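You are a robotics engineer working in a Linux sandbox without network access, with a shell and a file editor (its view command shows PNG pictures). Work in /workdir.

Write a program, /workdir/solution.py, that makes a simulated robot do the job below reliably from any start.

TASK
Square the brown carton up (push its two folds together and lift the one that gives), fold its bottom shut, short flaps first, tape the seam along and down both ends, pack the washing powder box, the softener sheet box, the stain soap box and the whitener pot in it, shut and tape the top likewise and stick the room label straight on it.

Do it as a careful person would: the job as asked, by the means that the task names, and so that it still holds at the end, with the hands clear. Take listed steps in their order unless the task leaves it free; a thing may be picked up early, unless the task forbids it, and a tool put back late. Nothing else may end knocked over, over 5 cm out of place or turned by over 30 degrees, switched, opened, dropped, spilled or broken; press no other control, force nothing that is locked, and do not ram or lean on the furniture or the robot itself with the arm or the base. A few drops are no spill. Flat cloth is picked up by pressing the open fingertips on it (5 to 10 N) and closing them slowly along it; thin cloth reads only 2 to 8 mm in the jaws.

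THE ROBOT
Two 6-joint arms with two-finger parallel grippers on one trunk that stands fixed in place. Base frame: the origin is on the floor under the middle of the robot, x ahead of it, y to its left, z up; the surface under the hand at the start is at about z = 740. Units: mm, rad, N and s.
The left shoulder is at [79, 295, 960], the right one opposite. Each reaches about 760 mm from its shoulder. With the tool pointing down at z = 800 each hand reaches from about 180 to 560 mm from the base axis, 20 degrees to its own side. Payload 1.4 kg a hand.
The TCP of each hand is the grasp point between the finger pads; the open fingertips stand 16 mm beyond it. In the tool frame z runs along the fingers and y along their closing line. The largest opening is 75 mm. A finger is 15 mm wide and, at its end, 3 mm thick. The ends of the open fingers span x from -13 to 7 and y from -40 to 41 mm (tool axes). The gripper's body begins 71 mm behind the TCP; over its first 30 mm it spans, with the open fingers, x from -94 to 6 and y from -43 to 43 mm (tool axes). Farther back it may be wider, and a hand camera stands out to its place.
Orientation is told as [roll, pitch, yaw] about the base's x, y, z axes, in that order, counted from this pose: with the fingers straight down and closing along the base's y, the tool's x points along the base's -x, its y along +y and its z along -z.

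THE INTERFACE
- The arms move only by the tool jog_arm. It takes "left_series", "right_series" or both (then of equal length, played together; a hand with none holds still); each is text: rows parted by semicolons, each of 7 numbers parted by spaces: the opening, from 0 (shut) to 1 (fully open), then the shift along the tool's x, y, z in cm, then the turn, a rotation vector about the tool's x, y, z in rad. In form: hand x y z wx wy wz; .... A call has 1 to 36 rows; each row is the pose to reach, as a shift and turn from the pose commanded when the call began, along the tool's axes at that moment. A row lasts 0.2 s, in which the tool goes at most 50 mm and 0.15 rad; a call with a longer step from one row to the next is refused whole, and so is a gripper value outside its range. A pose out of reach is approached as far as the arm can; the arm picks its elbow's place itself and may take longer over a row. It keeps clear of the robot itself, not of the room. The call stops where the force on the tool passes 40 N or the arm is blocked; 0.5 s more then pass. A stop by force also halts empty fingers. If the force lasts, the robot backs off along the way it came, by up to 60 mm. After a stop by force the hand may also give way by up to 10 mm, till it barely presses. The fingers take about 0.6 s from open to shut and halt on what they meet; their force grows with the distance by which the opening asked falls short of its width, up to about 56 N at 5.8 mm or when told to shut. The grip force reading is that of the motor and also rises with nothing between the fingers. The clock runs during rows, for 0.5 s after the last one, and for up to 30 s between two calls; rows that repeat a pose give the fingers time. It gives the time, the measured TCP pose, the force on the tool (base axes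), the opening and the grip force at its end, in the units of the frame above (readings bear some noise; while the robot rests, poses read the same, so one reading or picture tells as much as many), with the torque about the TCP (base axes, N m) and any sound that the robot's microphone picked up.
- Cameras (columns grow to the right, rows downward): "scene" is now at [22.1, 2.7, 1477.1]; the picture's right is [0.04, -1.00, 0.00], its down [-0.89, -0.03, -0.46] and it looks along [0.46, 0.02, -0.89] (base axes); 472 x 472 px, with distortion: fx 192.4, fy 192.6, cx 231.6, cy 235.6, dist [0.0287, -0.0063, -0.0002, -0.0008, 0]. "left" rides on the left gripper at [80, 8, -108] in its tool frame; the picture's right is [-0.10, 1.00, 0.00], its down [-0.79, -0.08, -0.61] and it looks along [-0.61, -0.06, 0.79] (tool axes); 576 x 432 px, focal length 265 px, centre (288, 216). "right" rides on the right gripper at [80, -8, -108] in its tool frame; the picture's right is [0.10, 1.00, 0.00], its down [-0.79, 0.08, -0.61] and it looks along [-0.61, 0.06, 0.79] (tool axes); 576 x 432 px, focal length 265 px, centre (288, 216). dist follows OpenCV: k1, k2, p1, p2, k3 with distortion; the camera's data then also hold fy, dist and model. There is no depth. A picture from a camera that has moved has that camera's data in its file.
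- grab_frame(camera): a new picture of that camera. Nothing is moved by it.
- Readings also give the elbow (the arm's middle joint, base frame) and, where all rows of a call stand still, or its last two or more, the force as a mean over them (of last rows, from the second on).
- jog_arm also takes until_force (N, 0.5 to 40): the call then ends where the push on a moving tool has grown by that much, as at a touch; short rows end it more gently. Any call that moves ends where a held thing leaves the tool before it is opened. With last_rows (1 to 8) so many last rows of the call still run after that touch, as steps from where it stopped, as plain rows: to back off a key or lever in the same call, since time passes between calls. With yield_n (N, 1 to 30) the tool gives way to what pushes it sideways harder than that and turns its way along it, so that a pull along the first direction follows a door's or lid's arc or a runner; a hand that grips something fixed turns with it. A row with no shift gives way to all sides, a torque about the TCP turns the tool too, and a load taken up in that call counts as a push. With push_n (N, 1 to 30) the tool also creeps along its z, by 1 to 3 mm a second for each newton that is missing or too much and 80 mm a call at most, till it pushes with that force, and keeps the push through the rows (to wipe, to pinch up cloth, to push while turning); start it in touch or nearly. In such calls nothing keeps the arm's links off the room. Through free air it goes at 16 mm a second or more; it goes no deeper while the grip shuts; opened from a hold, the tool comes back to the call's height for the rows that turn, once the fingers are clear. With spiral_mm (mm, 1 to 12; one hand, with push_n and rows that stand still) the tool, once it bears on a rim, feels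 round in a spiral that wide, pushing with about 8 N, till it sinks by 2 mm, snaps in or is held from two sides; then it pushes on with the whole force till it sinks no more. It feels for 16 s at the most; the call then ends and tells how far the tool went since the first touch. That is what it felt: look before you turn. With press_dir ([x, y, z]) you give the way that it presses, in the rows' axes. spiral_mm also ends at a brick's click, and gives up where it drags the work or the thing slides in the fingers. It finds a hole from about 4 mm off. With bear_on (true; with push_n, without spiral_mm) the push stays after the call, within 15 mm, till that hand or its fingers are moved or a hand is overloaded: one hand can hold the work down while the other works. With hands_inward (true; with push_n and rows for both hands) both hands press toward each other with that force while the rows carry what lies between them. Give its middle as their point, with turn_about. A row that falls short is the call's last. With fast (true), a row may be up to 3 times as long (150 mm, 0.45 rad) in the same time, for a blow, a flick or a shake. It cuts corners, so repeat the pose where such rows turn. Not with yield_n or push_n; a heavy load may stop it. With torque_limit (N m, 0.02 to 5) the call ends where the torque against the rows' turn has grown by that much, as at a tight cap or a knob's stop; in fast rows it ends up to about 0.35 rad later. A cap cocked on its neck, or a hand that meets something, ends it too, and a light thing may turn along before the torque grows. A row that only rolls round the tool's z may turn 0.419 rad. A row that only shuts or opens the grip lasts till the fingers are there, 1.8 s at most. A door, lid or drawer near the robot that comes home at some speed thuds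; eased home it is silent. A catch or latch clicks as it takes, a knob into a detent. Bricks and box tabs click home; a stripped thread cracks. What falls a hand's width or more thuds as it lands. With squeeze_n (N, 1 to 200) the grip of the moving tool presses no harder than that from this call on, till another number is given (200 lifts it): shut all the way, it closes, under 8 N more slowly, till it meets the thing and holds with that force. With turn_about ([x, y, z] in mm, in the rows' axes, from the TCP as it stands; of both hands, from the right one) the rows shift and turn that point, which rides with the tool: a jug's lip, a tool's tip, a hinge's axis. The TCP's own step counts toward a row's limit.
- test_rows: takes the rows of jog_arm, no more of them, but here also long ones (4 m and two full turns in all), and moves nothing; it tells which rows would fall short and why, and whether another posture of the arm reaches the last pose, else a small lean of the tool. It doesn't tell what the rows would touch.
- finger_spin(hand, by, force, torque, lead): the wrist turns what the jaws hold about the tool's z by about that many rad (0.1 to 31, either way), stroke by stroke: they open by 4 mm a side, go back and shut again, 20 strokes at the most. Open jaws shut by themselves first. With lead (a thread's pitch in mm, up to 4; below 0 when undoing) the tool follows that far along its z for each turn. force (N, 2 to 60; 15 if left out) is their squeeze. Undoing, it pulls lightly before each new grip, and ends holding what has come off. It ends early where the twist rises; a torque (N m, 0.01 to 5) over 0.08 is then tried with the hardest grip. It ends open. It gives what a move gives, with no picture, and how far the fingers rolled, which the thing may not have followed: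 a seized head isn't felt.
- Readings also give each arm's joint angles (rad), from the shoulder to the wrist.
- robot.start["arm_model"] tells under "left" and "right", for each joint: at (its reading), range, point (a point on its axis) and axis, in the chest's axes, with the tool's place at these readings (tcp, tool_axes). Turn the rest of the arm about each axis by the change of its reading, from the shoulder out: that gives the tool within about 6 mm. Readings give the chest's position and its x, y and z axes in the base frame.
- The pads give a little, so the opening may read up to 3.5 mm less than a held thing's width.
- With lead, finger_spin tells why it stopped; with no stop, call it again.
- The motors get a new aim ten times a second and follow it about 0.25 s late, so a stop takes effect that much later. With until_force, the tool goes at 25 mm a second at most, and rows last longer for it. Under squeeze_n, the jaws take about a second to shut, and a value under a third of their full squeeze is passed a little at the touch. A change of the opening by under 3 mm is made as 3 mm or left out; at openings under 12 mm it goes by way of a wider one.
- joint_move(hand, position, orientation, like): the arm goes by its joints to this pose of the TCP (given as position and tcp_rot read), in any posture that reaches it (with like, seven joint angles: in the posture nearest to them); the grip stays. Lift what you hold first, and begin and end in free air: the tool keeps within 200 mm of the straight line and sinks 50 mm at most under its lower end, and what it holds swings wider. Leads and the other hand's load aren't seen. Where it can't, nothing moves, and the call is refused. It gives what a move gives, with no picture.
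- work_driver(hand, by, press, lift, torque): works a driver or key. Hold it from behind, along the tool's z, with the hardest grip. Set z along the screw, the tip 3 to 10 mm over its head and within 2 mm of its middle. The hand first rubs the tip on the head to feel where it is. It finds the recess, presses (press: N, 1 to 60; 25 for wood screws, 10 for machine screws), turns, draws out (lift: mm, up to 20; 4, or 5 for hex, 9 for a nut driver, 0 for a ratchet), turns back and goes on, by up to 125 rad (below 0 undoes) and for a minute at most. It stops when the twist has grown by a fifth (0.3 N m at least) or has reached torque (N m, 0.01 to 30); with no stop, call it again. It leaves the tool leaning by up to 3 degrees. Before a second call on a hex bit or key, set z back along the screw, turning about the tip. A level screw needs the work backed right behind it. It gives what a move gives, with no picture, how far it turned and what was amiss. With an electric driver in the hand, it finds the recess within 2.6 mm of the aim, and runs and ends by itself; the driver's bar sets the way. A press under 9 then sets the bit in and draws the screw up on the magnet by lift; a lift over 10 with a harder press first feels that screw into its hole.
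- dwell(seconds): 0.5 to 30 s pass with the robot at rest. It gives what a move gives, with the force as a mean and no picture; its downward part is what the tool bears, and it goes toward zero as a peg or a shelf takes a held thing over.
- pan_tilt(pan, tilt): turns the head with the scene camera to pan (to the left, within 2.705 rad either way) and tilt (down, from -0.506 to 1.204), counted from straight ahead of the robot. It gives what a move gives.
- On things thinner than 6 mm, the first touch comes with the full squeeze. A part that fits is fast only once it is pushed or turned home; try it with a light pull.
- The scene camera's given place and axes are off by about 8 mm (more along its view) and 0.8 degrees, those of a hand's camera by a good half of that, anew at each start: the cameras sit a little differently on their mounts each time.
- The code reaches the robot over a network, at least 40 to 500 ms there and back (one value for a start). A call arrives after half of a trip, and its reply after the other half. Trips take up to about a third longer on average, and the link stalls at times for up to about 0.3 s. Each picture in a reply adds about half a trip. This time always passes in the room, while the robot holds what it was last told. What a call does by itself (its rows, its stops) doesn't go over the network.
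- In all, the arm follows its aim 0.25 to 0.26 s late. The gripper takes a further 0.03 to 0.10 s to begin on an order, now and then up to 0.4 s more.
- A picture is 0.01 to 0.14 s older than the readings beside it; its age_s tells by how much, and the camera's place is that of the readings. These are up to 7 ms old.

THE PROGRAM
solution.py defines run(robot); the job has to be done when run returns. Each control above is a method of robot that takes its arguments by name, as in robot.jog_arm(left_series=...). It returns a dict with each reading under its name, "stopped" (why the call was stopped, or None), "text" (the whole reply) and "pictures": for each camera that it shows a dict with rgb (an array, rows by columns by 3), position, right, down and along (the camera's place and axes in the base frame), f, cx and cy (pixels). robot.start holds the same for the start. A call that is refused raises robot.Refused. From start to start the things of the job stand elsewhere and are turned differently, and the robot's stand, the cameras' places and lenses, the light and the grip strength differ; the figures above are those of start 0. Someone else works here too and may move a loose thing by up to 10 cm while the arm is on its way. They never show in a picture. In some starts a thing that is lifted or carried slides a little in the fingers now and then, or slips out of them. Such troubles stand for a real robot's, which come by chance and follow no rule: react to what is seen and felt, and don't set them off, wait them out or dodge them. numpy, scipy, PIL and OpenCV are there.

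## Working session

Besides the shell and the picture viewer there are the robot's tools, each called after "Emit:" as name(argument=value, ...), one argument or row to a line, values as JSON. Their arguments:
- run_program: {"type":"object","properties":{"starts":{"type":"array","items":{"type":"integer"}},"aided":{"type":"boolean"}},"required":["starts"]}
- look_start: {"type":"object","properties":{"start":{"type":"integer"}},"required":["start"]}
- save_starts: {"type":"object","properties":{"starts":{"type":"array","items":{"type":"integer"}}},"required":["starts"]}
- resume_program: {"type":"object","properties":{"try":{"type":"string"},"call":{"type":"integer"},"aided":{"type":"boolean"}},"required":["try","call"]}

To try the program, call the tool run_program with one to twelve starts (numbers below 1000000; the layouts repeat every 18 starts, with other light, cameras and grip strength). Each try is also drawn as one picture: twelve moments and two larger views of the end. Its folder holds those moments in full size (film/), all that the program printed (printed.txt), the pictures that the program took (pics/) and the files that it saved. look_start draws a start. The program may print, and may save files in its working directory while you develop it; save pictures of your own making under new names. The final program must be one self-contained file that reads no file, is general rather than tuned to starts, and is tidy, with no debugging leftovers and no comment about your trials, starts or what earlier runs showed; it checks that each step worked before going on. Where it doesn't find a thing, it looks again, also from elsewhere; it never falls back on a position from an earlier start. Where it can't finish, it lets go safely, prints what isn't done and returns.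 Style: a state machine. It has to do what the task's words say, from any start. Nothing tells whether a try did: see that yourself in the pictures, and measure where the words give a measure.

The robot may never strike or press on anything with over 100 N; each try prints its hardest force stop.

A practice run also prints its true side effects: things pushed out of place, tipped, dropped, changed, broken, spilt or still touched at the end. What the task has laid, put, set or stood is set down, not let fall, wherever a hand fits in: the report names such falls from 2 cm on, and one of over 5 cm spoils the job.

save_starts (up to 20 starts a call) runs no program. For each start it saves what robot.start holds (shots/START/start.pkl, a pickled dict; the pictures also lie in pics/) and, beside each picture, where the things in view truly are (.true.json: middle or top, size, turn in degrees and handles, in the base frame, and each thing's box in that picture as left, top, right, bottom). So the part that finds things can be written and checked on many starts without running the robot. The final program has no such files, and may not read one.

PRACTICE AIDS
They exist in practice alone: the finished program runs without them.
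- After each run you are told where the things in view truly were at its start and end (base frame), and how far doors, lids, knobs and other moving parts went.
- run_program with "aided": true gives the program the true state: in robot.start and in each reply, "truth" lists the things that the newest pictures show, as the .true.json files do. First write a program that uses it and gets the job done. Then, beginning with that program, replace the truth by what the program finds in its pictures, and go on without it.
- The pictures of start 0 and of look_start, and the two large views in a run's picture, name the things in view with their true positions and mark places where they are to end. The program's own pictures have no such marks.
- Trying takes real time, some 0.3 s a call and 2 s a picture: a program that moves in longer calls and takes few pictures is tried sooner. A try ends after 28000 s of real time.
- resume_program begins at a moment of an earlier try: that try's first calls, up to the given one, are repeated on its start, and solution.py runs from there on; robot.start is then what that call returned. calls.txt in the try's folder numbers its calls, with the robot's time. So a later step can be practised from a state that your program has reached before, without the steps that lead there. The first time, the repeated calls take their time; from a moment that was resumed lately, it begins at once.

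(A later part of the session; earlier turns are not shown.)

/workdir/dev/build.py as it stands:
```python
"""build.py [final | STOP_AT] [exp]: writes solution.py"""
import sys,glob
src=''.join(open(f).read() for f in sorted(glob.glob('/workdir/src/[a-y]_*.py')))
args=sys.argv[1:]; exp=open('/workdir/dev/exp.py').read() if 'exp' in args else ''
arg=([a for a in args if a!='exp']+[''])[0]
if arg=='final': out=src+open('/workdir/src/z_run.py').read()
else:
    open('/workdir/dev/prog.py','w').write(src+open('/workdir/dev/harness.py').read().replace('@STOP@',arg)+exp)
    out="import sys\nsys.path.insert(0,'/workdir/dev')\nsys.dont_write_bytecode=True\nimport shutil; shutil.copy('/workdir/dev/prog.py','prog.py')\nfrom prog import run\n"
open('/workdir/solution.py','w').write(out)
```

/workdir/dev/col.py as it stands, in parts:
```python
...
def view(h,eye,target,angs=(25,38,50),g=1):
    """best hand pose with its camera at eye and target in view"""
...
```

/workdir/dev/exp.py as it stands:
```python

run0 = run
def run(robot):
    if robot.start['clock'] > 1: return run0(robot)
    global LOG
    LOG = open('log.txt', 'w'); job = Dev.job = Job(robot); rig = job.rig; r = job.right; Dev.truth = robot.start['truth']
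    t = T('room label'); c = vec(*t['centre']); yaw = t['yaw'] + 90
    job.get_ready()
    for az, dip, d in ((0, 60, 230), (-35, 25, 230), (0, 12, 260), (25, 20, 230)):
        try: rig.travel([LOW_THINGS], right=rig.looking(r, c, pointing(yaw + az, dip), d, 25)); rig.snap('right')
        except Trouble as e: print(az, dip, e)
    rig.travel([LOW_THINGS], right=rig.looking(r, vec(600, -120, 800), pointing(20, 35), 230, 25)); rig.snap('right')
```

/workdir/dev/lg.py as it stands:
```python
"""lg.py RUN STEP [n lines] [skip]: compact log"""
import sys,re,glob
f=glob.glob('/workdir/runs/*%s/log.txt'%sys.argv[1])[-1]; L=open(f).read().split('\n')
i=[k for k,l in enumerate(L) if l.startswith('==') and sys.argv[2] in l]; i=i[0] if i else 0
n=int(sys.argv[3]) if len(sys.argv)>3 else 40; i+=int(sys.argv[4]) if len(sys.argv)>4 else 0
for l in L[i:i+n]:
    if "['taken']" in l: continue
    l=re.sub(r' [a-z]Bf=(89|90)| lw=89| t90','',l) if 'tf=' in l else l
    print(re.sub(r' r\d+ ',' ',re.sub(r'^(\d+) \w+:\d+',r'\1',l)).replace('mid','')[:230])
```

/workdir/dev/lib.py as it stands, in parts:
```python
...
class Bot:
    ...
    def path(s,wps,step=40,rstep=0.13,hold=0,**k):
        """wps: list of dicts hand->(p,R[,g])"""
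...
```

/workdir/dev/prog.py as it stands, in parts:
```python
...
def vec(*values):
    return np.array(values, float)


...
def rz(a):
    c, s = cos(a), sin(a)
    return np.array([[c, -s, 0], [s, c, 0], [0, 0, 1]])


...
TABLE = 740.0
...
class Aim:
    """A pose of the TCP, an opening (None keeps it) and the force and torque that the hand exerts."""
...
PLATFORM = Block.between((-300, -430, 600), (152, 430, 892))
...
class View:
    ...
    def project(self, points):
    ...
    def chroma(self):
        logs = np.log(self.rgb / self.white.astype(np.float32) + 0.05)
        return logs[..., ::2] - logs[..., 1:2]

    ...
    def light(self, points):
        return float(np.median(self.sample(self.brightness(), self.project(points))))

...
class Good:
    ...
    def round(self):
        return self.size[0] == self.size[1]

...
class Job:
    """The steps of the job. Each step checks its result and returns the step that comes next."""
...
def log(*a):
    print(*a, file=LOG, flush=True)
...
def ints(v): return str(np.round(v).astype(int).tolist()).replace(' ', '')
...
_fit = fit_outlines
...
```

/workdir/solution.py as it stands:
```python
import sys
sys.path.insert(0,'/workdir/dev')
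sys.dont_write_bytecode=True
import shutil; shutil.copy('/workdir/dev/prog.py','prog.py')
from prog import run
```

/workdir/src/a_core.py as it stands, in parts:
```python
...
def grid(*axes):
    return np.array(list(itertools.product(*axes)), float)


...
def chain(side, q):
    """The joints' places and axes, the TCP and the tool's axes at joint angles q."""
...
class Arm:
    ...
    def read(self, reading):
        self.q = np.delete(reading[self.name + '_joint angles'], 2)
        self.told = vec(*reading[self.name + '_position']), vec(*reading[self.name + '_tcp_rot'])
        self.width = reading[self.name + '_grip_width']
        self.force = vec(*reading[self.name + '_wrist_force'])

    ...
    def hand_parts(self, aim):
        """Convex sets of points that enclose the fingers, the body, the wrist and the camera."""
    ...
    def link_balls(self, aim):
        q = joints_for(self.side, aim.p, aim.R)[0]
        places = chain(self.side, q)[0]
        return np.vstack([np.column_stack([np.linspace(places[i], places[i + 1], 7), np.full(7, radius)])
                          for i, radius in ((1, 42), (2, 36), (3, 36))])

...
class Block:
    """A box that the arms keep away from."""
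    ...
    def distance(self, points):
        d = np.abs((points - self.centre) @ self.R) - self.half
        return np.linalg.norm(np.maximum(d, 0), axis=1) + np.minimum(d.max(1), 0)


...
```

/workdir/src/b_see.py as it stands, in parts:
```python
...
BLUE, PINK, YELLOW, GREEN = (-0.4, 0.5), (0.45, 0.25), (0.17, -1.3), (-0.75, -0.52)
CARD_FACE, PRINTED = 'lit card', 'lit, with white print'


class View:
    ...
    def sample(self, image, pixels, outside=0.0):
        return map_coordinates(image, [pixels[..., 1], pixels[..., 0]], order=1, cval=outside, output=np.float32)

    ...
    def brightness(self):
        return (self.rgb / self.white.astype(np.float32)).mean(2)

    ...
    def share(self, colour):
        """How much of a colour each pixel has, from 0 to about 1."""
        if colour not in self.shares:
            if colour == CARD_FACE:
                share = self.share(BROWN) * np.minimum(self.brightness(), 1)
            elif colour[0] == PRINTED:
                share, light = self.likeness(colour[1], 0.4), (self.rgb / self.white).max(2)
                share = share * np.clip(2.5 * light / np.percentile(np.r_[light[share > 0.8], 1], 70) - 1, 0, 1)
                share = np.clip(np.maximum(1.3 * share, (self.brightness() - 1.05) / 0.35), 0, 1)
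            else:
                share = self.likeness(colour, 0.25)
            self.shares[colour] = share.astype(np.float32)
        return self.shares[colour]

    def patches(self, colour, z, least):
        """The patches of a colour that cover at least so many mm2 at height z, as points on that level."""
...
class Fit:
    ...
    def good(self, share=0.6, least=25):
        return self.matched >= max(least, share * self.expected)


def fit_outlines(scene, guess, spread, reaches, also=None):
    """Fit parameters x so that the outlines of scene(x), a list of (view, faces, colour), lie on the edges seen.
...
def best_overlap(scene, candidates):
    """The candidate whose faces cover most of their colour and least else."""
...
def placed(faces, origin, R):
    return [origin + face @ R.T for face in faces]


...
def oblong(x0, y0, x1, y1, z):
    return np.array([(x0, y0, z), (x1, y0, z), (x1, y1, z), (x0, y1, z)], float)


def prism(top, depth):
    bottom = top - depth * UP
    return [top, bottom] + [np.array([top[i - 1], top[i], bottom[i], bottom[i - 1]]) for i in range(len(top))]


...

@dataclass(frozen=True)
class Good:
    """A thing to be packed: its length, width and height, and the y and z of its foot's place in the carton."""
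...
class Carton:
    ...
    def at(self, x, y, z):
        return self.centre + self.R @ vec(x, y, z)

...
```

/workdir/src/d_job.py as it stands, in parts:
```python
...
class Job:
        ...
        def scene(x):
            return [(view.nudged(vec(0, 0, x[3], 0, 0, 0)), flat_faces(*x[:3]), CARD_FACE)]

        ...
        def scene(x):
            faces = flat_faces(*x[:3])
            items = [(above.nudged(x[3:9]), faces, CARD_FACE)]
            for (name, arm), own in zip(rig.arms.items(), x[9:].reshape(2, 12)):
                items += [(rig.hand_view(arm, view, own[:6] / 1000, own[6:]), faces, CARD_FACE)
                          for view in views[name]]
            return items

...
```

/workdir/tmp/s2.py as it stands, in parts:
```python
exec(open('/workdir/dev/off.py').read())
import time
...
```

```bash
cd /workdir && python dev/lg.py 115_start9 pick_good 16; for r in $(grep -l "== .* fold_short_flaps" runs/0[78]*/log.txt | tail -2); do echo $r; python dev/lg.py $(dirname $r | xargs basename) fold_short_flaps 60 | awk '/w30 F/{p=1} p' | head -15 | sed 's/ l\[[^(]*/ /' | cut -c1-120; done
```

```text
== 286 pick_good clock 535
   fit see_good:1759 [225.5 295.3 -69.7] 8 / 12 F(417,53,790) y-17 t90 
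   good wash [225.5 295.3 -69.7] ([227.0, 293.0, 760.0], -71.0)
   fit see_good:1759 [304.9 323.7 -71.5] 8 / 9 F(417,53,790) y-17 t90 
   good soft [304.9 323.7 -71.5] ([307.0, 320.0, 757.0], -71.0)
   fit see_good:1759 [375.6 393.7  25.7] 5 / 6 F(417,53,790) y-17 t90 
   good stai None ([379.0, 390.0, 757.0], -71.0)
   fit see_good:1759 [403.2 313.3  -0. ] 21 / 24 F(417,53,790) y-17 t90 
   good whit [403.2 313.3  -0. ] ([407.0, 309.0, 764.0], -71.0)
290 l[223,301,867] e[-1,0,0] w75 F5 F(417,53,790) L(289,11,790) y-17 lBf=94 ltf=-56 lw=88
   fit see_good:1759 [218.7 297.1 -70.1] 35 / 62 F(417,53,790) L(289,11,790) y-17 lBf=94 ltf=-56 lw=88
   good wash [218.7 297.1 -70.1] ([227.0, 293.0, 760.0], -71.0)
  # 292 ["left hand out of reach, approached as far as the arm can: row 3 (row 3: the arm would meet the robot's body; short by 5.0 mm and 0.017 rad)"]
292 l[214,290,798] e[-8,2,3] w75 F4 F(417,53,790) L(289,11,790) y-17 lBf=94 ltf=-56 lw=88
runs/084_start4/log.txt
106 r[507,-14,957] e[-2,0,2] w30 F13 (391,-46,870) y-177 t92 lw=84 rBf=152
107 r[530,-69,976] e[0,2,5] w14 F8 (391,-46,870) y-177 t92 lw=84 rBf=152
  # 108 ['stopped in row 2 (left hand): the held thing left the tool; the commanded pose is now the measured one']
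109 r[519,-73,964] e[5,-3,-7] w14 F12 (385,-45,864) y180 t90 lw=84 rBf=150
110 r[498,-73,971] e[3,-4,-3] w13 F12 (387,-46,868) y179 t90 lBf=12 lw=84 rBf=150
111 r[481,-76,964] e[2,-7,-6] w13 F12 (385,-48,867) y177 t89 lBf=24 lw=84 rBf=150
112 r[474,-78,958] e[6,-10,-7] w13 F13 (385,-49,866) y176 t90 lBf=31 lw=84 rBf=150
113 r[462,-77,953] e[8,-8,0] w13 F8 (380,-48,866) y175 t90 lBf=40 lw=84 rBf=150
114 r[466,-80,947] e[6,-7,11] w45 F9 (376,-54,864) y173 t90 fBf=-3 lBf=53 lw=84 rBf=150
115 r[477,-83,922] e[5,-7,8] w74 F8 (380,-57,864) y175 t90 lBf=86 lw=87 rBf=144
116 r[481,-83,896] e[6,-6,1] w75 F7 (380,-57,864) y175 t90 lBf=115 lw=87 rBf=143
117 r[487,-84,888] e[7,-6,6] w75 F7 (381,-57,864) y175 t90 lBf=128 lw=87 rBf=143
118 r[492,-79,886] e[13,-1,10] w55 F6 (395,-56,864) y177 t90 lBf=126 lw=88 rBf=143
119 r[496,-77,886] e[18,4,14] w40 F12 (396,-55,864) y178 t90 lBf=132 lw=87 rBf=142
120 r[500,-76,887] e[27,9,21] w29 F13 (395,-54,864) y178 t90 lBf=143 lw=86 rBf=142
runs/084_start9/log.txt
107 r[498,-13,958] e[0,0,4] w30 F12 (379,-44,868) y-178 t91 lBf=-3 lw=86 rBf=152
108 r[522,-65,972] e[-2,3,1] w14 F2 (379,-44,868) y-178 t90 lBf=-3 lw=86 rBf=152
109 r[513,-67,970] e[5,1,-1] w14 F9 (375,-41,866) y-179 t91 lw=86 rBf=151
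110 r[490,-70,968] e[2,-1,-3] w13 F12 (375,-42,866) y-180 t91 lBf=12 lw=84 rBf=152
111 r[475,-71,965] e[1,-1,-4] w13 F12 (372,-41,867) y179 t92 lBf=20 lw=84 rBf=152
112 r[465,-73,960] e[3,-1,-3] w13 F12 (372,-42,866) y179 t92 lBf=28 lw=84 rBf=152
113 r[455,-73,953] e[4,2,3] w13 F9 (371,-46,867) y-180 t92 lBf=42 lw=84 rBf=152
114 r[464,-76,950] e[7,5,17] w45 F8 (368,-50,866) y179 t90 fBf=-2 lBf=49 lw=84 rBf=152
115 r[473,-81,913] e[6,5,3] w75 F6 (373,-52,865) y177 t90 lBf=99 lw=87 rBf=147
116 r[478,-82,900] e[9,4,4] w75 F7 (373,-52,865) y177 t90 lBf=116 lw=87 rBf=146
117 r[485,-83,888] e[13,4,8] w75 F7 (373,-52,864) y177 t90 lBf=133 lw=87 rBf=146
118 r[483,-83,882] e[13,4,7] w55 F8 (381,-54,864) y179 t90 lBf=134 lw=89 rBf=145
119 r[483,-81,882] e[13,5,9] w41 F8 (382,-53,864) y179 t90 lBf=138 lw=88 rBf=144
120 r[486,-81,882] e[16,6,12] w29 F11 (380,-52,864) y179 t90 lBf=150 lw=87 rBf=144
121 r[487,-80,883] e[19,7,15] w29 F12 (380,-52,864) y179 t90 lBf=150 lw=87 rBf=144
```

```bash
cd /workdir && cat > dev/frc.py <<'E'
"""frc.py RUN first last: contact force at the fingertip, from the joints' deflection"""
import sys,pickle,os; sys.dont_write_bytecode=True; sys.path.insert(0,'/workdir/dev'); from prog import *
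D=pickle.load(open(f'/workdir/runs/{sys.argv[1]}/data.pkl','rb')); o={}
for n,c,h,qc,q,way,fr,load,w,F,k in D:
    if int(sys.argv[2])<=n<=int(sys.argv[3]):
        side=1 if h=='left' else -1; places,axes,p,R=chain(side,q); tau=STIFFNESS*(qc-q-fr*way)
        J=np.cross(axes,p+R@TIP-places)/1000; W=1/(STIFFNESS*fr)
        f=np.linalg.lstsq(np.vstack([J*W[:,None],np.eye(3)/10]),np.r_[tau*W,0,0,0],rcond=None)[0]
        o.setdefault(n,[]).append('%s %s ff%s'%(h[0],str(f.round(1).tolist()).replace(' ',''),ints(load[:3])))
for n in o: print(n,*o[n])
E
python dev/frc.py 115_start9 92 124; python dev/frc.py 115_start16 124 132; python dev/frc.py 115_start9 132 141;  python dev/lg.py 115_start9 fold_long_flaps 13 | cut -c1-150
```

```text
92 l [-0.2,-0.4,0.3] ff[0,0,0] r [0.8,0.5,-0.7] ff[0,0,0]
93 l [2.3,0.1,-0.9] ff[2,0,0] r [-1.3,0.3,-0.8] ff[-2,0,0]
94 l [3.5,0.3,-2.3] ff[3,0,-1] r [-2.5,-0.0,-0.6] ff[-3,0,0]
95 l [3.3,0.6,-2.8] ff[3,0,-2] r [-3.1,-0.0,-0.3] ff[-3,0,0]
96 l [1.7,0.7,-2.6] ff[2,0,-3] r [-2.6,-0.5,-0.0] ff[-2,0,0]
97 l [0.7,0.5,-4.4] ff[1,0,-4] r [-1.6,-0.7,0.4] ff[-1,0,0]
98 l [-1.6,0.5,-4.9] ff[0,0,-4] r [-0.3,-0.7,0.4] ff[0,0,0]
99 l [-3.4,0.7,-2.0] ff[-2,0,-5] r [1.2,-0.8,0.4] ff[2,0,0]
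100 l [-2.8,0.5,-1.8] ff[-3,0,-4] r [2.3,-0.6,0.2] ff[3,0,0]
101 l [-2.3,0.6,-0.8] ff[-2,0,-2] r [2.0,-0.4,-0.2] ff[2,0,0]
103 l [-1.0,0.4,1.5] ff[-1,0,-1] r [0.9,-0.2,-0.3] ff[1,0,0]
105 l [0.2,0.2,1.7] ff[0,0,0] r [0.3,0.1,-0.2] ff[0,0,0]
106 l [0.2,0.1,1.6] ff[0,0,0] r [0.2,0.5,-0.5] ff[0,0,0]
108 r [0.3,0.3,0.1] ff[0,0,0]
109 r [-1.9,0.4,0.1] ff[0,0,0]
110 r [0.3,-0.1,0.0] ff[0,0,0]
111 r [-1.3,-0.3,1.6] ff[0,0,0] l [0.7,-0.6,1.3] ff[0,0,0]
112 r [-2.4,0.4,0.6] ff[-2,0,0] l [2.1,-0.3,1.4] ff[2,0,0]
113 r [-3.4,0.7,-0.1] ff[-3,0,-1] l [2.9,-0.4,1.3] ff[3,0,0]
114 r [-4.8,0.5,-0.5] ff[-3,0,-2] l [3.4,-0.9,1.4] ff[3,0,0]
115 r [-3.9,0.0,-2.8] ff[-2,0,-3] l [3.7,-1.2,1.1] ff[2,0,0]
116 r [-2.4,-0.3,-6.0] ff[-1,0,-4] l [3.0,-1.0,1.0] ff[1,0,0]
117 r [0.2,-0.6,-9.5] ff[0,0,-4] l [2.8,-0.8,0.9] ff[0,0,0]
118 r [-1.3,-0.3,-4.5] ff[0,0,-4] l [2.8,-0.8,-0.3] ff[0,0,0]
119 r [-0.1,-0.0,-4.3] ff[2,0,-5] l [1.9,-0.8,-0.5] ff[-2,0,0]
120 r [1.0,-0.1,-4.1] ff[3,0,-4] l [0.8,-0.8,0.3] ff[-3,0,0]
121 r [-0.1,-0.4,-1.6] ff[2,0,-2] l [0.5,-0.3,0.9] ff[-2,0,0]
122 r [-1.1,-0.5,-1.6] ff[1,0,-1] l [1.3,-0.1,1.5] ff[-1,0,0]
123 r [-1.5,-0.4,-1.9] ff[0,0,0] l [1.7,-0.1,2.8] ff[0,0,0]
124 r [-1.6,-0.7,-1.7] ff[0,0,0] l [1.7,-0.3,3.0] ff[0,0,0]
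124 r [-1.4,-0.3,0.6] ff[0,0,0] l [0.9,-0.2,-0.5] ff[0,0,0]
125 r [-2.4,0.2,0.5] ff[-2,0,0] l [2.5,-0.1,0.3] ff[2,0,0]
126 r [-3.2,0.5,-0.1] ff[-3,0,-1] l [2.7,-0.3,1.6] ff[3,0,0]
127 r [-4.2,0.1,-1.0] ff[-3,0,-2] l [3.7,-1.1,1.4] ff[3,0,0]
128 r [-3.3,0.1,-3.4] ff[-2,0,-3] l [2.6,-1.5,3.5] ff[2,0,0]
129 r [-2.2,0.1,-6.3] ff[-1,0,-4] l [3.0,-1.5,1.7] ff[1,0,0]
130 r [-1.7,0.0,-7.7] ff[0,0,-4] l [3.1,-1.3,1.2] ff[0,0,0]
131 r [-0.9,0.2,-10.3] ff[0,0,-4] l [3.5,-0.9,0.2] ff[0,0,0]
132 r [-0.3,0.9,-13.4] ff[2,0,-5] l [3.1,-0.8,-0.4] ff[-2,0,0]
132 l [-0.4,1.1,0.2] ff[0,0,0] r [-0.2,-0.4,0.7] ff[0,0,0]
133 l [0.0,0.5,0.8] ff[0,0,0] r [0.5,0.5,-0.2] ff[0,0,0]
134 l [0.0,-3.0,0.1] ff[0,-2,0] r [0.6,3.4,-0.5] ff[0,2,0]
135 l [-0.6,-3.8,-1.1] ff[0,-4,-1] r [-0.0,4.9,-1.6] ff[0,4,-1]
136 l [-0.9,-5.0,-2.3] ff[0,-5,-2] r [0.3,6.7,-3.5] ff[0,5,-2]
137 l [-0.8,-4.5,-3.4] ff[0,-4,-3] r [-0.1,5.5,-4.0] ff[0,4,-3]
138 l [-1.1,-3.3,-4.0] ff[0,-3,-4] r [-0.7,3.3,-4.6] ff[0,3,-4]
139 l [-1.7,1.5,-2.7] ff[0,-1,-5] r [-1.1,-0.6,-3.0] ff[0,1,-5]
140 l [-2.0,1.9,-3.7] ff[0,0,-5] r [-1.4,-1.3,-3.4] ff[0,0,-5]
141 l [-2.2,2.0,-3.7] ff[0,0,-5] r [-2.0,-2.1,-2.9] ff[0,0,-5]
== 131 fold_long_flaps clock 262
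132 l[379,69,972] e[-1,-1,-1] w1 F5 r[377,-148,970] e[-1,-1,-3] w2 F7 (376,-44,864) y-179 t90 lBf=95 lw=88 rBf=94
133 l[377,47,966] e[-3,1,-5] w1 F7 r[376,-125,969] e[-2,0,-2] w2 F7 (376,-44,864) y-179 t90 lBf=95 lw=88 rBf=94
134 l[382,37,971] e[0,3,-3] w1 F9 r[379,-114,971] e[0,-2,-1] w2 F8 (377,-44,864) y-179 t90 bBf=6 fBf=7 lBf=95 lw=88 rBf=94
135 l[384,21,975] e[2,1,2] w1 F9 r[382,-101,974] e[3,-2,3] w2 F9 (377,-44,864) y-179 t90 bBf=16 fBf=18 lBf=95 lw=88 rBf=94
136 l[383,12,966] e[4,3,1] w1 F11 r[380,-91,966] e[4,-4,2] w2 F10 (377,-44,864) y-179 t90 bBf=27 fBf=29 lBf=95 lw=88 rBf=94
137 l[384,-2,956] e[6,2,2] w1 F9 r[380,-77,956] e[5,-3,3] w1 F8 (377,-44,864) y-179 t90 bBf=44 fBf=47 lBf=95 lw=88 rBf=94
138 l[384,-11,944] e[8,2,3] w1 F8 r[379,-66,942] e[6,-2,3] w2 F10 (377,-44,864) y-179 t90 bBf=62 fBf=62 lBf=95 lw=88 rBf=94
139 l[376,-21,924] e[2,-2,0] w1 F8 r[372,-58,925] e[0,1,0] w2 F8 (377,-44,864) y-179 t90 bBf=82 fBf=84 lBf=95 lw=88 rBf=94
140 l[382,-20,917] e[6,-2,3] w1 F8 r[379,-58,916] e[3,1,2] w2 F8 (377,-44,864) y-179 t90 bBf=90 fBf=90 lBf=95 lw=88 rBf=94
141 l[382,-20,916] e[7,-2,3] w1 F9 r[380,-58,916] e[4,2,2] w2 F8 (377,-44,864) y-179 t90 bBf=90 fBf=90 lBf=94 lw=88 rBf=94
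142 dwell  (377,-44,864) y-179 t90 bBf=90 fBf=90 lBf=94 lw=88 rBf=94
143 l[388,57,1003] e[8,3,2] w1 F6 r[385,-138,998] e[8,-5,-3] w2 F4 (378,-45,864) y-179 t90 bBf=51 fBf=51 lBf=94 lw=88 rBf=94
```

```bash
cd /workdir && python dev/lg.py 115_start9 pick_good 8 15; python dev/lg.py 115_start9 lay_gun_down 9;  python dev/lg.py 115_start9 take_gun 26 | cut -c1-130; cat tmp/pre.py
```

```text
292 l[214,290,798] e[-8,2,3] w75 F4 F(417,53,790) L(289,11,790) y-17 lBf=94 ltf=-56 lw=88
  # 293 ["left hand out of reach, approached as far as the arm can: row 1 (row 1: the arm would meet the robot's body; short by 5.0 mm and 0.0 rad)"]
293 l[218,290,797] e[-4,2,12] w75 F3 (396,-21,790) y-17 lBf=94 ltf=-56 lw=88
  # 294 ["left hand out of reach, approached as far as the arm can: row 1 (row 1: the arm would meet the robot's body; short by 16.0 mm and 0.0 rad)"]
294 l[218,290,797] e[-6,3,44] w75 F4 (396,-21,790) y-17 lBf=94 ltf=-56 lw=88
== 294 pick_again clock 553
295 l[219,291,842] e[1,1,45] w75 F4 F(417,53,790) L(289,11,790) y-17 lBf=94 ltf=-56 lw=88
296 l[221,291,900] e[3,1,46] w75 F3 F(417,53,790) L(289,11,790) y-17 lBf=94 ltf=-56 lw=88
== 233 lay_gun_down clock 428
235 G[70,-321,-52] b94 roll-90 f[0,1,0] true[79,-334,-46] (378,-46,864) y-179 t90 bBf=90 fBf=90 lBf=97 lw=88 rBf=94
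236 G[81,-315,-96] b-103 roll-78 f[1,1,-4] true[88,-328,-70] (378,-46,864) y-179 t90 bBf=90 fBf=90 lBf=97 lw=88 rBf=94
237 G[81,-314,-113] b-100 roll-72 f[2,1,-7] true[86,-334,-68] (378,-46,864) y-179 t90 bBf=90 fBf=90 lBf=97 lw=88 rBf=94
238 r[323,-467,764] e[0,-1,-2] w60 F4 (378,-46,864) y-179 t90 bBf=90 fBf=90 lBf=97 lw=88 rBf=94
239 r[324,-467,866] e[1,-1,0] w60 F4 (378,-46,864) y-179 t90 bBf=90 fBf=90 lBf=97 lw=88 rBf=94
== 239 tip_over clock 445
   fit see_carto:1236 [-1.3 -1.2  0.2 -0. ] 74 / 122 (378,-46,864) y-179 t90 bBf=90 fBf=90 lBf=97 lw=88 rBf=94
== 145 take_gun clock 287
   fit see_gun:1400 [ 322.6 -377.3    0.4] 94 / 112 (378,-45,864) y-179 t90 bBf=51 fBf=51 lBf=94 lw=88 rBf=94
148 r[244,-394,831] e[-3,0,0] w75 F3 (378,-45,864) y-179 t90 fBf=51 lBf=94 lw=88 rBf=94
   fit see_gun:1400 [ 319.6 -376.4    1.9] 111 / 227 (378,-45,864) y-179 t90 fBf=51 lBf=94 lw=88 rBf=94
150 r[237,-393,782] e[-7,3,1] w60 F3 (378,-45,864) y-179 t90 fBf=51 lBf=94 lw=88 rBf=94
151 r[239,-394,757] e[-5,2,0] w60 F3 (378,-45,864) y-179 t90 fBf=51 lBf=94 lw=88 rBf=94
152 r[248,-398,756] e[1,-1,0] w60 F5 (378,-45,864) y-179 t90 fBf=51 lBf=94 lw=88 rBf=94
153 r[240,-396,755] e[-4,0,-1] w60 F3 (378,-45,864) y-179 t90 fBf=51 lBf=94 lw=88 rBf=94
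154 r[241,-396,754] e[-4,0,-2] w22 F7 (378,-45,864) y-179 t90 fBf=51 lBf=94 lw=88 rBf=94
155 r[287,-497,754] e[-3,4,0] w22 F6 (378,-45,864) y-179 t90 fBf=51 lBf=94 lw=88 rBf=94
156 r[290,-499,754] e[0,1,0] w22 F7 (378,-45,864) y-179 t90 fBf=51 lBf=94 lw=88 rBf=94
157 r[291,-499,753] e[1,0,0] w60 F5 (378,-45,864) y-179 t90 fBf=51 lBf=94 lw=88 rBf=94
158 r[292,-499,853] e[1,0,-1] w60 F3 (378,-45,864) y-179 t90 fBf=51 lBf=94 lw=88 rBf=94
160 r[313,-473,821] e[-1,1,0] w75 F3 (378,-45,864) y-179 t90 fBf=51 lBf=94 lw=88 rBf=94
   fit see_gun:1400 [ 328.7 -430.    48.8] 138 / 286 (378,-45,864) y-179 t90 fBf=51 lBf=94 lw=88 rBf=94
162 r[309,-470,771] e[-4,4,1] w60 F3 (378,-45,864) y-179 t90 fBf=51 lBf=94 lw=88 rBf=94
163 r[310,-471,747] e[-3,3,1] w60 F3 (378,-45,864) y-179 t90 fBf=51 lBf=94 lw=88 rBf=94
164 r[314,-476,747] e[0,0,2] w60 F6 (378,-45,864) y-179 t90 fBf=51 lBf=94 lw=88 rBf=94
165 r[313,-475,747] e[-1,1,2] w22 F7 (378,-45,864) y-179 t90 fBf=51 lBf=94 lw=88 rBf=94
   fit see_hold:1460 [ 1.8 -0.7 -3.4 -0.3  0.6  0.5] 104 / 229 (378,-45,864) y-179 t90 fBf=51 lBf=94 lw=88 rBf=94
167 G[77,-315,-43] b144 roll-90 f[0,0,0] true[74,-322,-41] (378,-45,864) y-179 t90 fBf=51 lBf=94 lw=88 rBf=94
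== 167 tape_far_end clock 326
import os,sys; os.environ['DRY']='1'; sys.dont_write_bytecode=True; sys.path.insert(0,'/workdir/dev')
from prog import *
import pickle
st=pickle.load(open('/workdir/shots/0/start.pkl','rb'))
class R_: start=st
job=Job(R_()); r=job.right; l=job.left; rig=job.rig
BOARD=Block(vec(550,-60,740)+ry(40)@vec(40,0,160),ry(40),vec(40,270,170))
def ik(arm,a): return joints_for(arm.side,a.p,a.R)[1]
def clr(arm,a,blocks):
    B=arm.balls(a); return min((b.distance(B[:,:3])-B[:,3]).min() for b in blocks)
```

View /workdir/runs/115_start9/film.png

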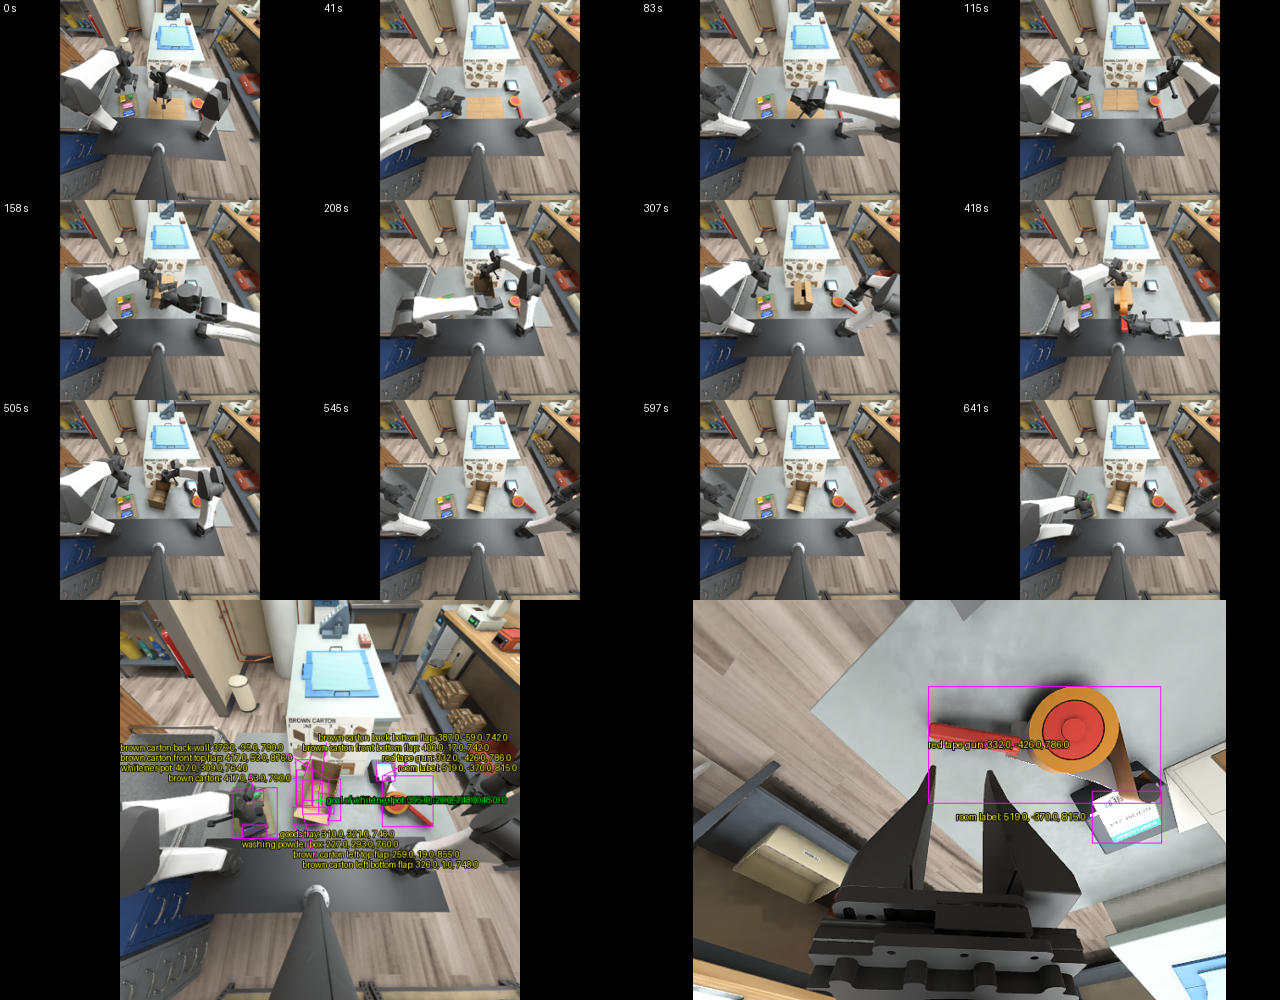

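```bash
cd /workdir && grep -n "^29[0-4]" runs/115_start9/calls.txt | cut -c1-150; cat > tmp/t1.py <<'E'
exec(open('/workdir/tmp/pre.py').read())
D=pickle.load(open('/workdir/runs/115_start9/data.pkl','rb'))
for n,c,h,qc,q,way,fr,load,w,F,k in D:
    if 290<=n<=294:
        a=Aim(*chain(1,q)[2:],75); parts=l.hand_parts(a)
        print(n,ints(a.p),'z',a.R[:,2].round(2),'x',a.R[:,0].round(2),[int(PLATFORM.distance(p).min()) for p in parts],int((PLATFORM.distance(l.link_balls(a)[3:,:3])-l.link_balls(a)[3:,3]).min()))
import glob,re
for f in sorted(glob.glob('/workdir/runs/*/log.txt')):
    L=[x for x in open(f) if "robot's body" in x]
    if L and os.path.exists(f[:-7]+'data.pkl'):
        D=pickle.load(open(f[:-7]+'data.pkl','rb')); n=int(L[0].split()[1]); h='left' if 'left hand out' in L[0] else 'right'
        for d in D:
            if d[0]==n and d[2]==h:
                arm=rig.arms[h]; a=Aim(*chain(arm.side,d[4])[2:],40); print(f[14:26],n,d[1],h,ints(a.p),[int(PLATFORM.distance(p).min()) for p in arm.hand_parts(a)],int((PLATFORM.distance(arm.link_balls(a)[3:,:3])-arm.link_balls(a)[3:,3]).min()),re.findall(r'short by [\d.]+',L[0])[-1:])
E
python tmp/t1.py
```

```text
290:290 549.9 s jog_arm
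291:291 550.0 s grab_frame
292:292 551.4 s jog_arm
293:293 552.2 s jog_arm
294:294 553.0 s jog_arm
290 [230,294,886] z [ 0.1 -0.2 -1. ] x [-0.3  0.9 -0.3] [110, 28, 66, 125, 74] 146
292 [221,280,814] z [-0.  -0.1 -1. ] x [-0.3  0.9 -0.1] [102, 7, 26, 68, 37] 87
293 [225,280,814] z [ 0.  -0.1 -1. ] x [-0.3  0.9 -0.1] [105, 10, 29, 69, 38] 87
294 [225,280,814] z [ 0.  -0.1 -1. ] x [-0.3  0.9 -0.1] [105, 10, 29, 69, 38] 87
079_start0/l 34 calibrate:880 right [255,-219,900] [94, 92, 93, 132, 43] 144 ['short by 8.0']
079_start12/ 26 calibrate:880 right [240,-214,901] [71, 87, 92, 129, 35] 146 ['short by 6.0']
079_start4/l 25 calibrate:880 right [236,-249,899] [71, 80, 86, 124, 37] 139 ['short by 9.0']
080_start0/l 34 calibrate:880 right [254,-219,900] [93, 91, 93, 132, 43] 144 ['short by 8.0']
080_start4/l 25 calibrate:880 right [237,-248,899] [72, 80, 87, 125, 38] 140 ['short by 8.0']
081_start0/l 34 calibrate:882 right [255,-220,899] [93, 92, 93, 132, 42] 144 ['short by 8.0']
081_start4/l 36 calibrate:882 right [250,-216,895] [93, 76, 78, 122, 54] 135 ['short by 11.0']
084_start0/l 34 calibrate:883 right [255,-219,900] [94, 92, 93, 132, 43] 144 ['short by 8.0']
084_start4/l 25 calibrate:883 right [236,-248,899] [71, 79, 86, 124, 38] 139 ['short by 8.0']
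084_start9/l 27 calibrate:883 right [236,-220,902] [66, 84, 89, 127, 34] 144 ['short by 8.0']
095_start4/l 242 tip_over:1586 right [298,-171,864] [108, 110, 97, 76, -4] 55 ['short by 11.0']
102_start4/l 391 fold_near:1324 left [285,43,816] [107, 49, 34, 55, 107] 65 ['short by 3.0']
107_start4/l 504 roll:1546 right [247,36,925] [25, 82, 15, 48, 41] 49 ['short by 4.0']
114_start4/l 25 calibrate:1022 right [236,-248,899] [71, 80, 86, 124, 38] 140 ['short by 9.0']
114_start9/l 27 calibrate:1022 right [236,-220,902] [66, 84, 89, 127, 35] 145 ['short by 8.0']
115_start4/l 36 calibrate:1026 right [251,-216,895] [94, 76, 78, 122, 54] 135 ['short by 11.0']
115_start9/l 27 calibrate:1026 right [236,-219,902] [66, 84, 89, 127, 34] 144 ['short by 8.0']
```

```bash
cd /workdir && cat > tmp/t2.py <<'E'
exec(open('/workdir/tmp/pre.py').read())
import glob
ims=[]
for r in ('114_start1','114_start4','114_start7','114_start9','114_start13','114_start16','084_start0','084_start6'):
    f=sorted(glob.glob(f'/workdir/runs/{r}/view_*scene.pkl'))[2]; v,tr=pickle.load(open(f,'rb'))[:2]
    t=[t for t in tr if 'label' in t['name']]
    if not t: print(r,'none'); t=[dict(centre=[600,-420,815])]
    u=v.project(vec(*t[0]['centre']))[0]
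    ims.append(cv2.resize(cv2.getRectSubPix(v.rgb[...,::-1].astype(np.uint8),(72,72),(float(u[0]),float(u[1])+4)),(320,320),interpolation=cv2.INTER_CUBIC)); print(r,t[0]['centre'],t[0].get('yaw'),v.white)
cv2.imwrite('/workdir/tmp/labels.png',np.vstack([np.hstack(ims[:4]),np.hstack(ims[4:])]))
E
python tmp/t2.py; ls runs/115_start9/pics | tail -5
```

```text
114_start1 [680.0, -435.0, 815.0] -94.0 [160. 175. 180.]
114_start4 [580.0, -457.0, 815.0] -79.0 [138. 146. 153.]
114_start7 [641.0, -505.0, 815.0] -79.0 [199. 217. 220.]
114_start9 [519.0, -370.0, 815.0] -90.0 [164. 184. 193.]
114_start13 [628.0, -446.0, 815.0] -79.0 [170. 181. 185.]
368_left.png
376_scene.json
376_scene.png
378_left.json
378_left.pngTraceback (most recent call last):
  File "/workdir/tmp/t2.py", line 5, in <module>
    f=sorted(glob.glob(f'/workdir/runs/{r}/view_*scene.pkl'))[2]; v,tr=pickle.load(open(f,'rb'))[:2]
      ~~~~~~~~~~~~~~~~~~~~~~~~~~~~~~~~~~~~~~~~~~~~~~~~~~~~~~~^^^
IndexError: list index out of range
```

View /workdir/tmp/labels.png

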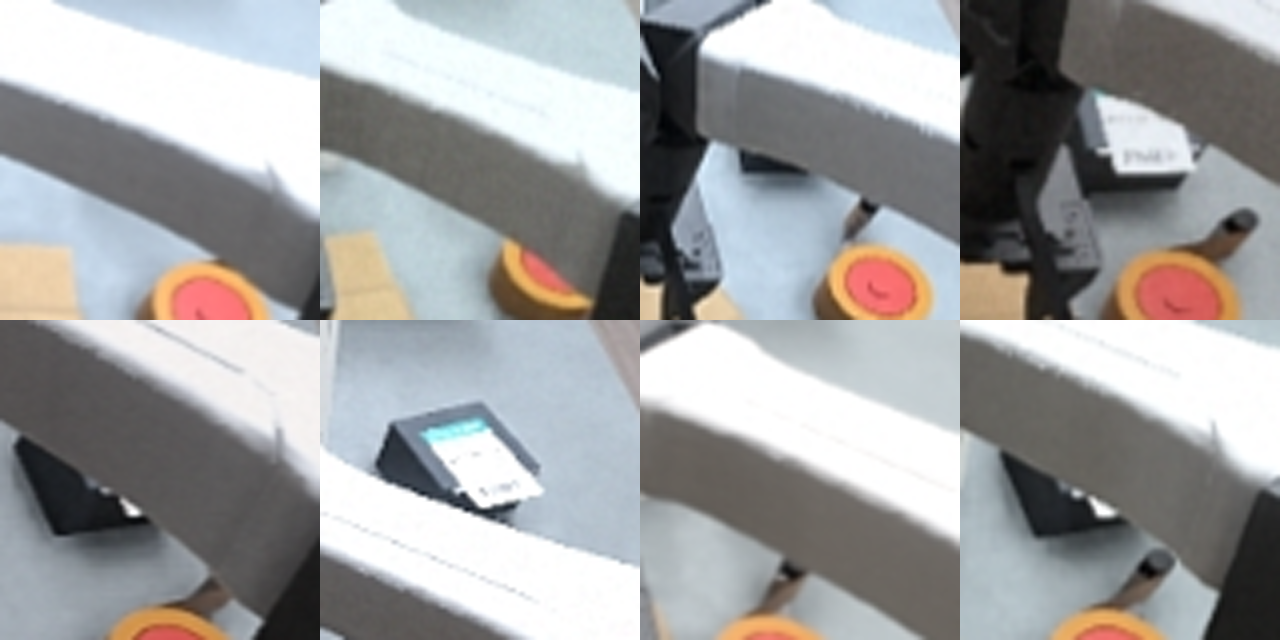

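```bash
cd /workdir && sed -i "s/view_\*scene.pkl'))\[2\]/view_*scene.pkl'))[1]/" tmp/t2.py && python tmp/t2.py | tail -3
```

```text
114_start9 [519.0, -370.0, 815.0] -90.0 [164. 184. 193.]
114_start13 [628.0, -446.0, 815.0] -79.0 [170. 181. 185.]
114_start16 [721.0, -442.0, 815.0] -113.0 [169. 183. 190.]Traceback (most recent call last):
  File "/workdir/tmp/t2.py", line 5, in <module>
    f=sorted(glob.glob(f'/workdir/runs/{r}/view_*scene.pkl'))[1]; v,tr=pickle.load(open(f,'rb'))[:2]
      ~~~~~~~~~~~~~~~~~~~~~~~~~~~~~~~~~~~~~~~~~~~~~~~~~~~~~~~^^^
IndexError: list index out of range
```

View /workdir/tmp/labels.png

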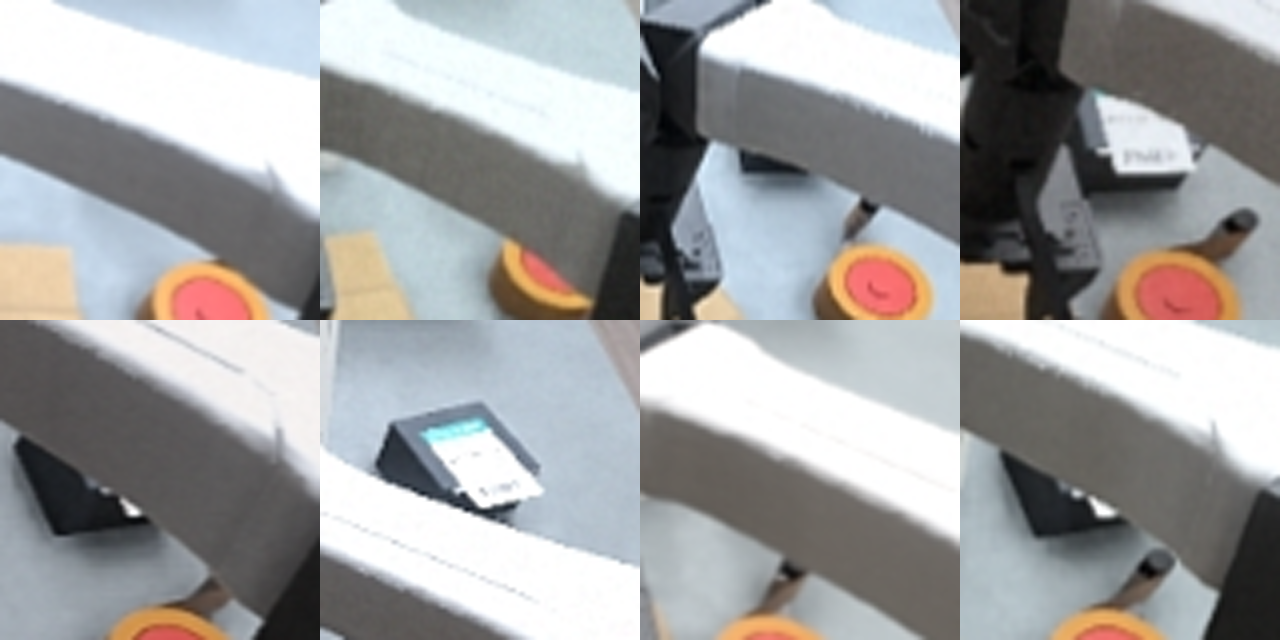

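```bash
cd /workdir && sed -i "s/,'084_start0','084_start6'//; s/ims\[:4\]/ims[:3]/; s/ims\[4:\]/ims[3:]/" tmp/t2.py && rm tmp/labels.png && python tmp/t2.py >/dev/null && ls -la tmp/labels.png
```

```text
-rw-r--r-- 1 agent agent 538205 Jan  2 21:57 tmp/labels.png
```

View /workdir/tmp/labels.png

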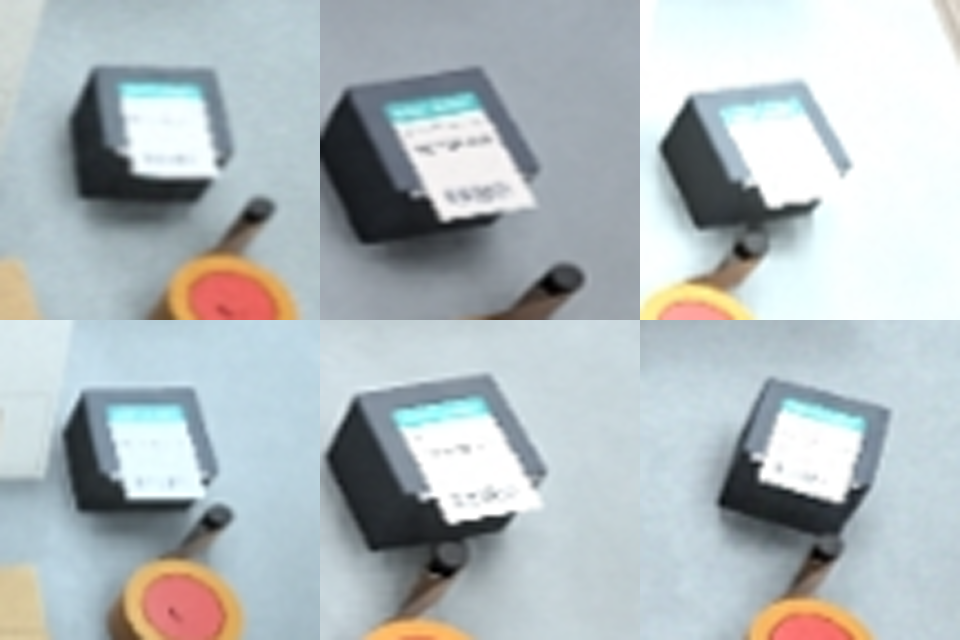

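```bash
cd /workdir && python - <<'E'
s=open('src/b_see.py').read()
s=s.replace('''CARD_FACE, PRINTED = 'lit card', 'lit, with white print'
''','''CARD_FACE, PRINTED, PAPER, DARK = 'lit card', 'lit, with white print', 'paper', 'dark'
''')
s=s.replace('''            elif colour[0] == PRINTED:''','''            elif colour == PAPER:
                share = np.clip(((self.rgb / self.white).max(2) - 0.65) / 0.7, 0, 1)
            elif colour == DARK:
                share = np.clip((0.9 - self.brightness()) / 0.45, 0, 1)
            elif colour[0] == PRINTED:''')
s=s.replace('''@dataclass(frozen=True)
class Good:''','''# The label's x runs along it, from the end that overhangs its feeder.
LABEL_LENGTH, LABEL_LEVEL = 114.0, TABLE + 75
LABEL = oblong(-57, -38, 57, 38, 0)
FEEDER_FACES = [oblong(-28, -55, 75, -40, 0), oblong(-28, 40, 75, 55, 0), oblong(59, -40, 75, 40, 0),
                *prism(oblong(-28, -55, 75, 55, 0), 75)[2:6:3]]


def lying_label(x, y, yaw, rise=0):
    return Aim(vec(x, y, LABEL_LEVEL + rise), rz(yaw))


def label_scene(view, label):
    return [(view, placed(faces, label.p, label.R), colour) for faces, colour in (([LABEL], PAPER), (FEEDER_FACES, DARK))]


def feeder_block(label, overhang=0):
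    return Block(label.at(vec(23 - overhang / 2, 0, -37)), label.R, vec(54 + overhang / 2, 56, 38))


@dataclass(frozen=True)
class Good:''')
open('src/b_see.py','w').write(s)
open('src/h_label.py','w').write('''
    # ------------------------------------------------------------ the label

    @staticmethod
    def see_label(view):
        """The label on its feeder in a picture from above, or None."""
        def scene(x):
            return label_scene(view, lying_label(*x))

        for points in view.patches(DARK, LABEL_LEVEL - 30, 5000)[:4]:
            guess = np.r_[points.mean(0)[:2], 0]
            for step, turns in ((14, range(-40, 41, 10)), (3, (-4, 0, 4))):
                shifts = np.arange(-3, 4) * step
                guess = best_overlap(scene, guess + grid(shifts, shifts, turns))
            fit = fit_outlines(lambda x: scene(x)[:1], guess, (8, 8, 6), (3, 3, 3))
            if fit.good(0.6, 8) and np.median(view.sample(view.share(DARK), view.project(
                    np.mean(scene(fit.x)[1][1], axis=1)))) > 0.4:
                return fit.x
        return None
''')
E
python dev/build.py; cat > tmp/t3.py <<'E'
exec(open('/workdir/tmp/pre.py').read())
import glob,prog,time
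prog.fit_outlines=lambda *a,**k:(lambda f:(print('   ',f.matched,f.expected,end=''),f)[1])(prog._fit(*a,**k))
for r in ('114_start1','114_start4','114_start7','114_start9','114_start13','114_start16','115_start9'):
    fs=sorted(glob.glob(f'/workdir/runs/{r}/view_*scene.pkl'))
    for f in (fs[1:3] if r<'115' else fs[-2:]):
        v,tr=pickle.load(open(f,'rb'))[:2]; v.rgb=v.rgb.astype(np.float32); v.shares={}
        t=[t for t in tr if 'label' in t['name']]; t0=time.time(); x=Job.see_label(v)
        print(' ',r,f[-13:-10],x,t and x is not None and x-(*t[0]['centre'][:2],t[0]['yaw']+90),'%.1fs'%(time.time()-t0))
print(np.round(FEEDER_FACES[3:]))
E
python tmp/t3.py
```

```text
    0 8    4 10    2 14    2 10  114_start1 038 None False 0.9s
    0 9    2 6    4 5    3 12  114_start1 047 None False 0.9s
    3 19    6 19    13 14    3 15  114_start4 040 None False 0.9s
    2 11    0 10    2 3    2 14  114_start4 049 None False 0.9s
    0 13    3 12    0 14  114_start7 037 None False 0.7s
    0 12    6 14    0 13    0 3  114_start7 046 None False 0.9s
    5 10    3 14    1 10  114_start9 040 None False 0.7s
    5 7    1 7    3 13    3 10  114_start9 048 None False 0.9s
    0 6    14 14    2 12    3 12  114_start13 039 None False 0.9s
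    3 18    2 17    0 5    1 2  114_start13 064 None False 0.9s
    0 7    7 12    6 12    3 10  114_start16 038 None False 0.9s
    5 13    0 10    5 14  115_start9 329 None False 0.7s
    6 13    0 10    3 14  115_start9 339 None False 0.7s
[[[-28.  55.   0.]
  [-28. -55.   0.]
  [-28. -55. -75.]
  [-28.  55. -75.]]

 [[ 75.  55.   0.]
  [-28.  55.   0.]
  [-28.  55. -75.]
  [ 75.  55. -75.]]]
```

```bash
cd /workdir && cat > tmp/t4.py <<'E'
exec(open('/workdir/tmp/pre.py').read())
import glob,prog,time
np.set_printoptions(precision=2)
for r in ('114_start1','114_start4','114_start7','114_start9','114_start13','114_start16'):
    f=sorted(glob.glob(f'/workdir/runs/{r}/view_*scene.pkl'))[2 if r[-2:]!='16' else 1]
    v,tr=pickle.load(open(f,'rb'))[:2]; v.rgb=v.rgb.astype(np.float32); v.shares={}
    t=[t for t in tr if 'label' in t['name']][0]; L=lying_label(*t['centre'][:2],t['yaw']+90)
    P=lambda *a: L.p+grid(*a)@L.R.T
    ch=v.chroma(); px=v.project(P(range(30,62,3),(-20,0,20),[0])); c=np.c_[v.sample(ch[...,0],px),v.sample(ch[...,1],px)]; c=c[np.argsort(c[:,0])[:8]].mean(0)
    print(r,'teal',c,'paper %.2f rim %.2f side %.2f table %.2f'%(v.light(P((-10,0,10),(-20,20),[0])),v.light(P((0,20,40),(-47,47),[0])),v.light(P((0,20,40),[55],[-40])),v.light(P((0,40),(110,-110),[-75]))),[ (ints(p.mean(0)[:2]),len(p)) for p in v.patches((-0.45,0.0),815,300)[:4]])
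E
python tmp/t4.py
```

```text
114_start1 teal [-0.3  0. ] paper 1.35 rim 0.59 side 0.22 table 0.66 [('[734,-437]', 23)]
114_start4 teal [-0.37  0.01] paper 0.22 rim 0.71 side 0.24 table 0.67 []
114_start7 teal [-0.31  0.02] paper 0.19 rim 0.70 side 0.22 table 0.65 []
114_start9 teal [-0.29 -0.02] paper 1.37 rim 0.84 side 0.24 table 0.57 []
114_start13 teal [-0.3  -0.02] paper 0.89 rim 0.54 side 0.25 table 0.29 [('[667,-420]', 30)]
114_start16 teal [ 0.02 -0.04] paper 1.41 rim 1.02 side 0.47 table 1.15 []
```

```bash
cd /workdir && sed -i "s/\[2 if r\[-2:\]!='16' else 1\]/[1]/; s/(-0.45,0.0),815,300/(-0.3,0.0),815,300/" tmp/t4.py && python tmp/t4.py
```

```text
114_start1 teal [-0.11 -0.02] paper 1.47 rim 1.03 side 0.20 table 1.12 [('[751,-452]', 74)]
114_start4 teal [-0.37 -0.02] paper 0.98 rim 1.26 side 0.29 table 1.13 [('[617,-428]', 116)]
114_start7 teal [-0.15  0.02] paper 1.14 rim 1.20 side 0.32 table 1.17 []
114_start9 teal [-0.21 -0.04] paper 1.37 rim 0.80 side 0.26 table 1.14 [('[585,-371]', 60)]
114_start13 teal [-0.33 -0.02] paper 1.43 rim 1.11 side 0.27 table 1.16 [('[682,-426]', 96)]
114_start16 teal [ 0.02 -0.04] paper 1.41 rim 1.02 side 0.47 table 1.15 [('[789,-480]', 62)]
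```

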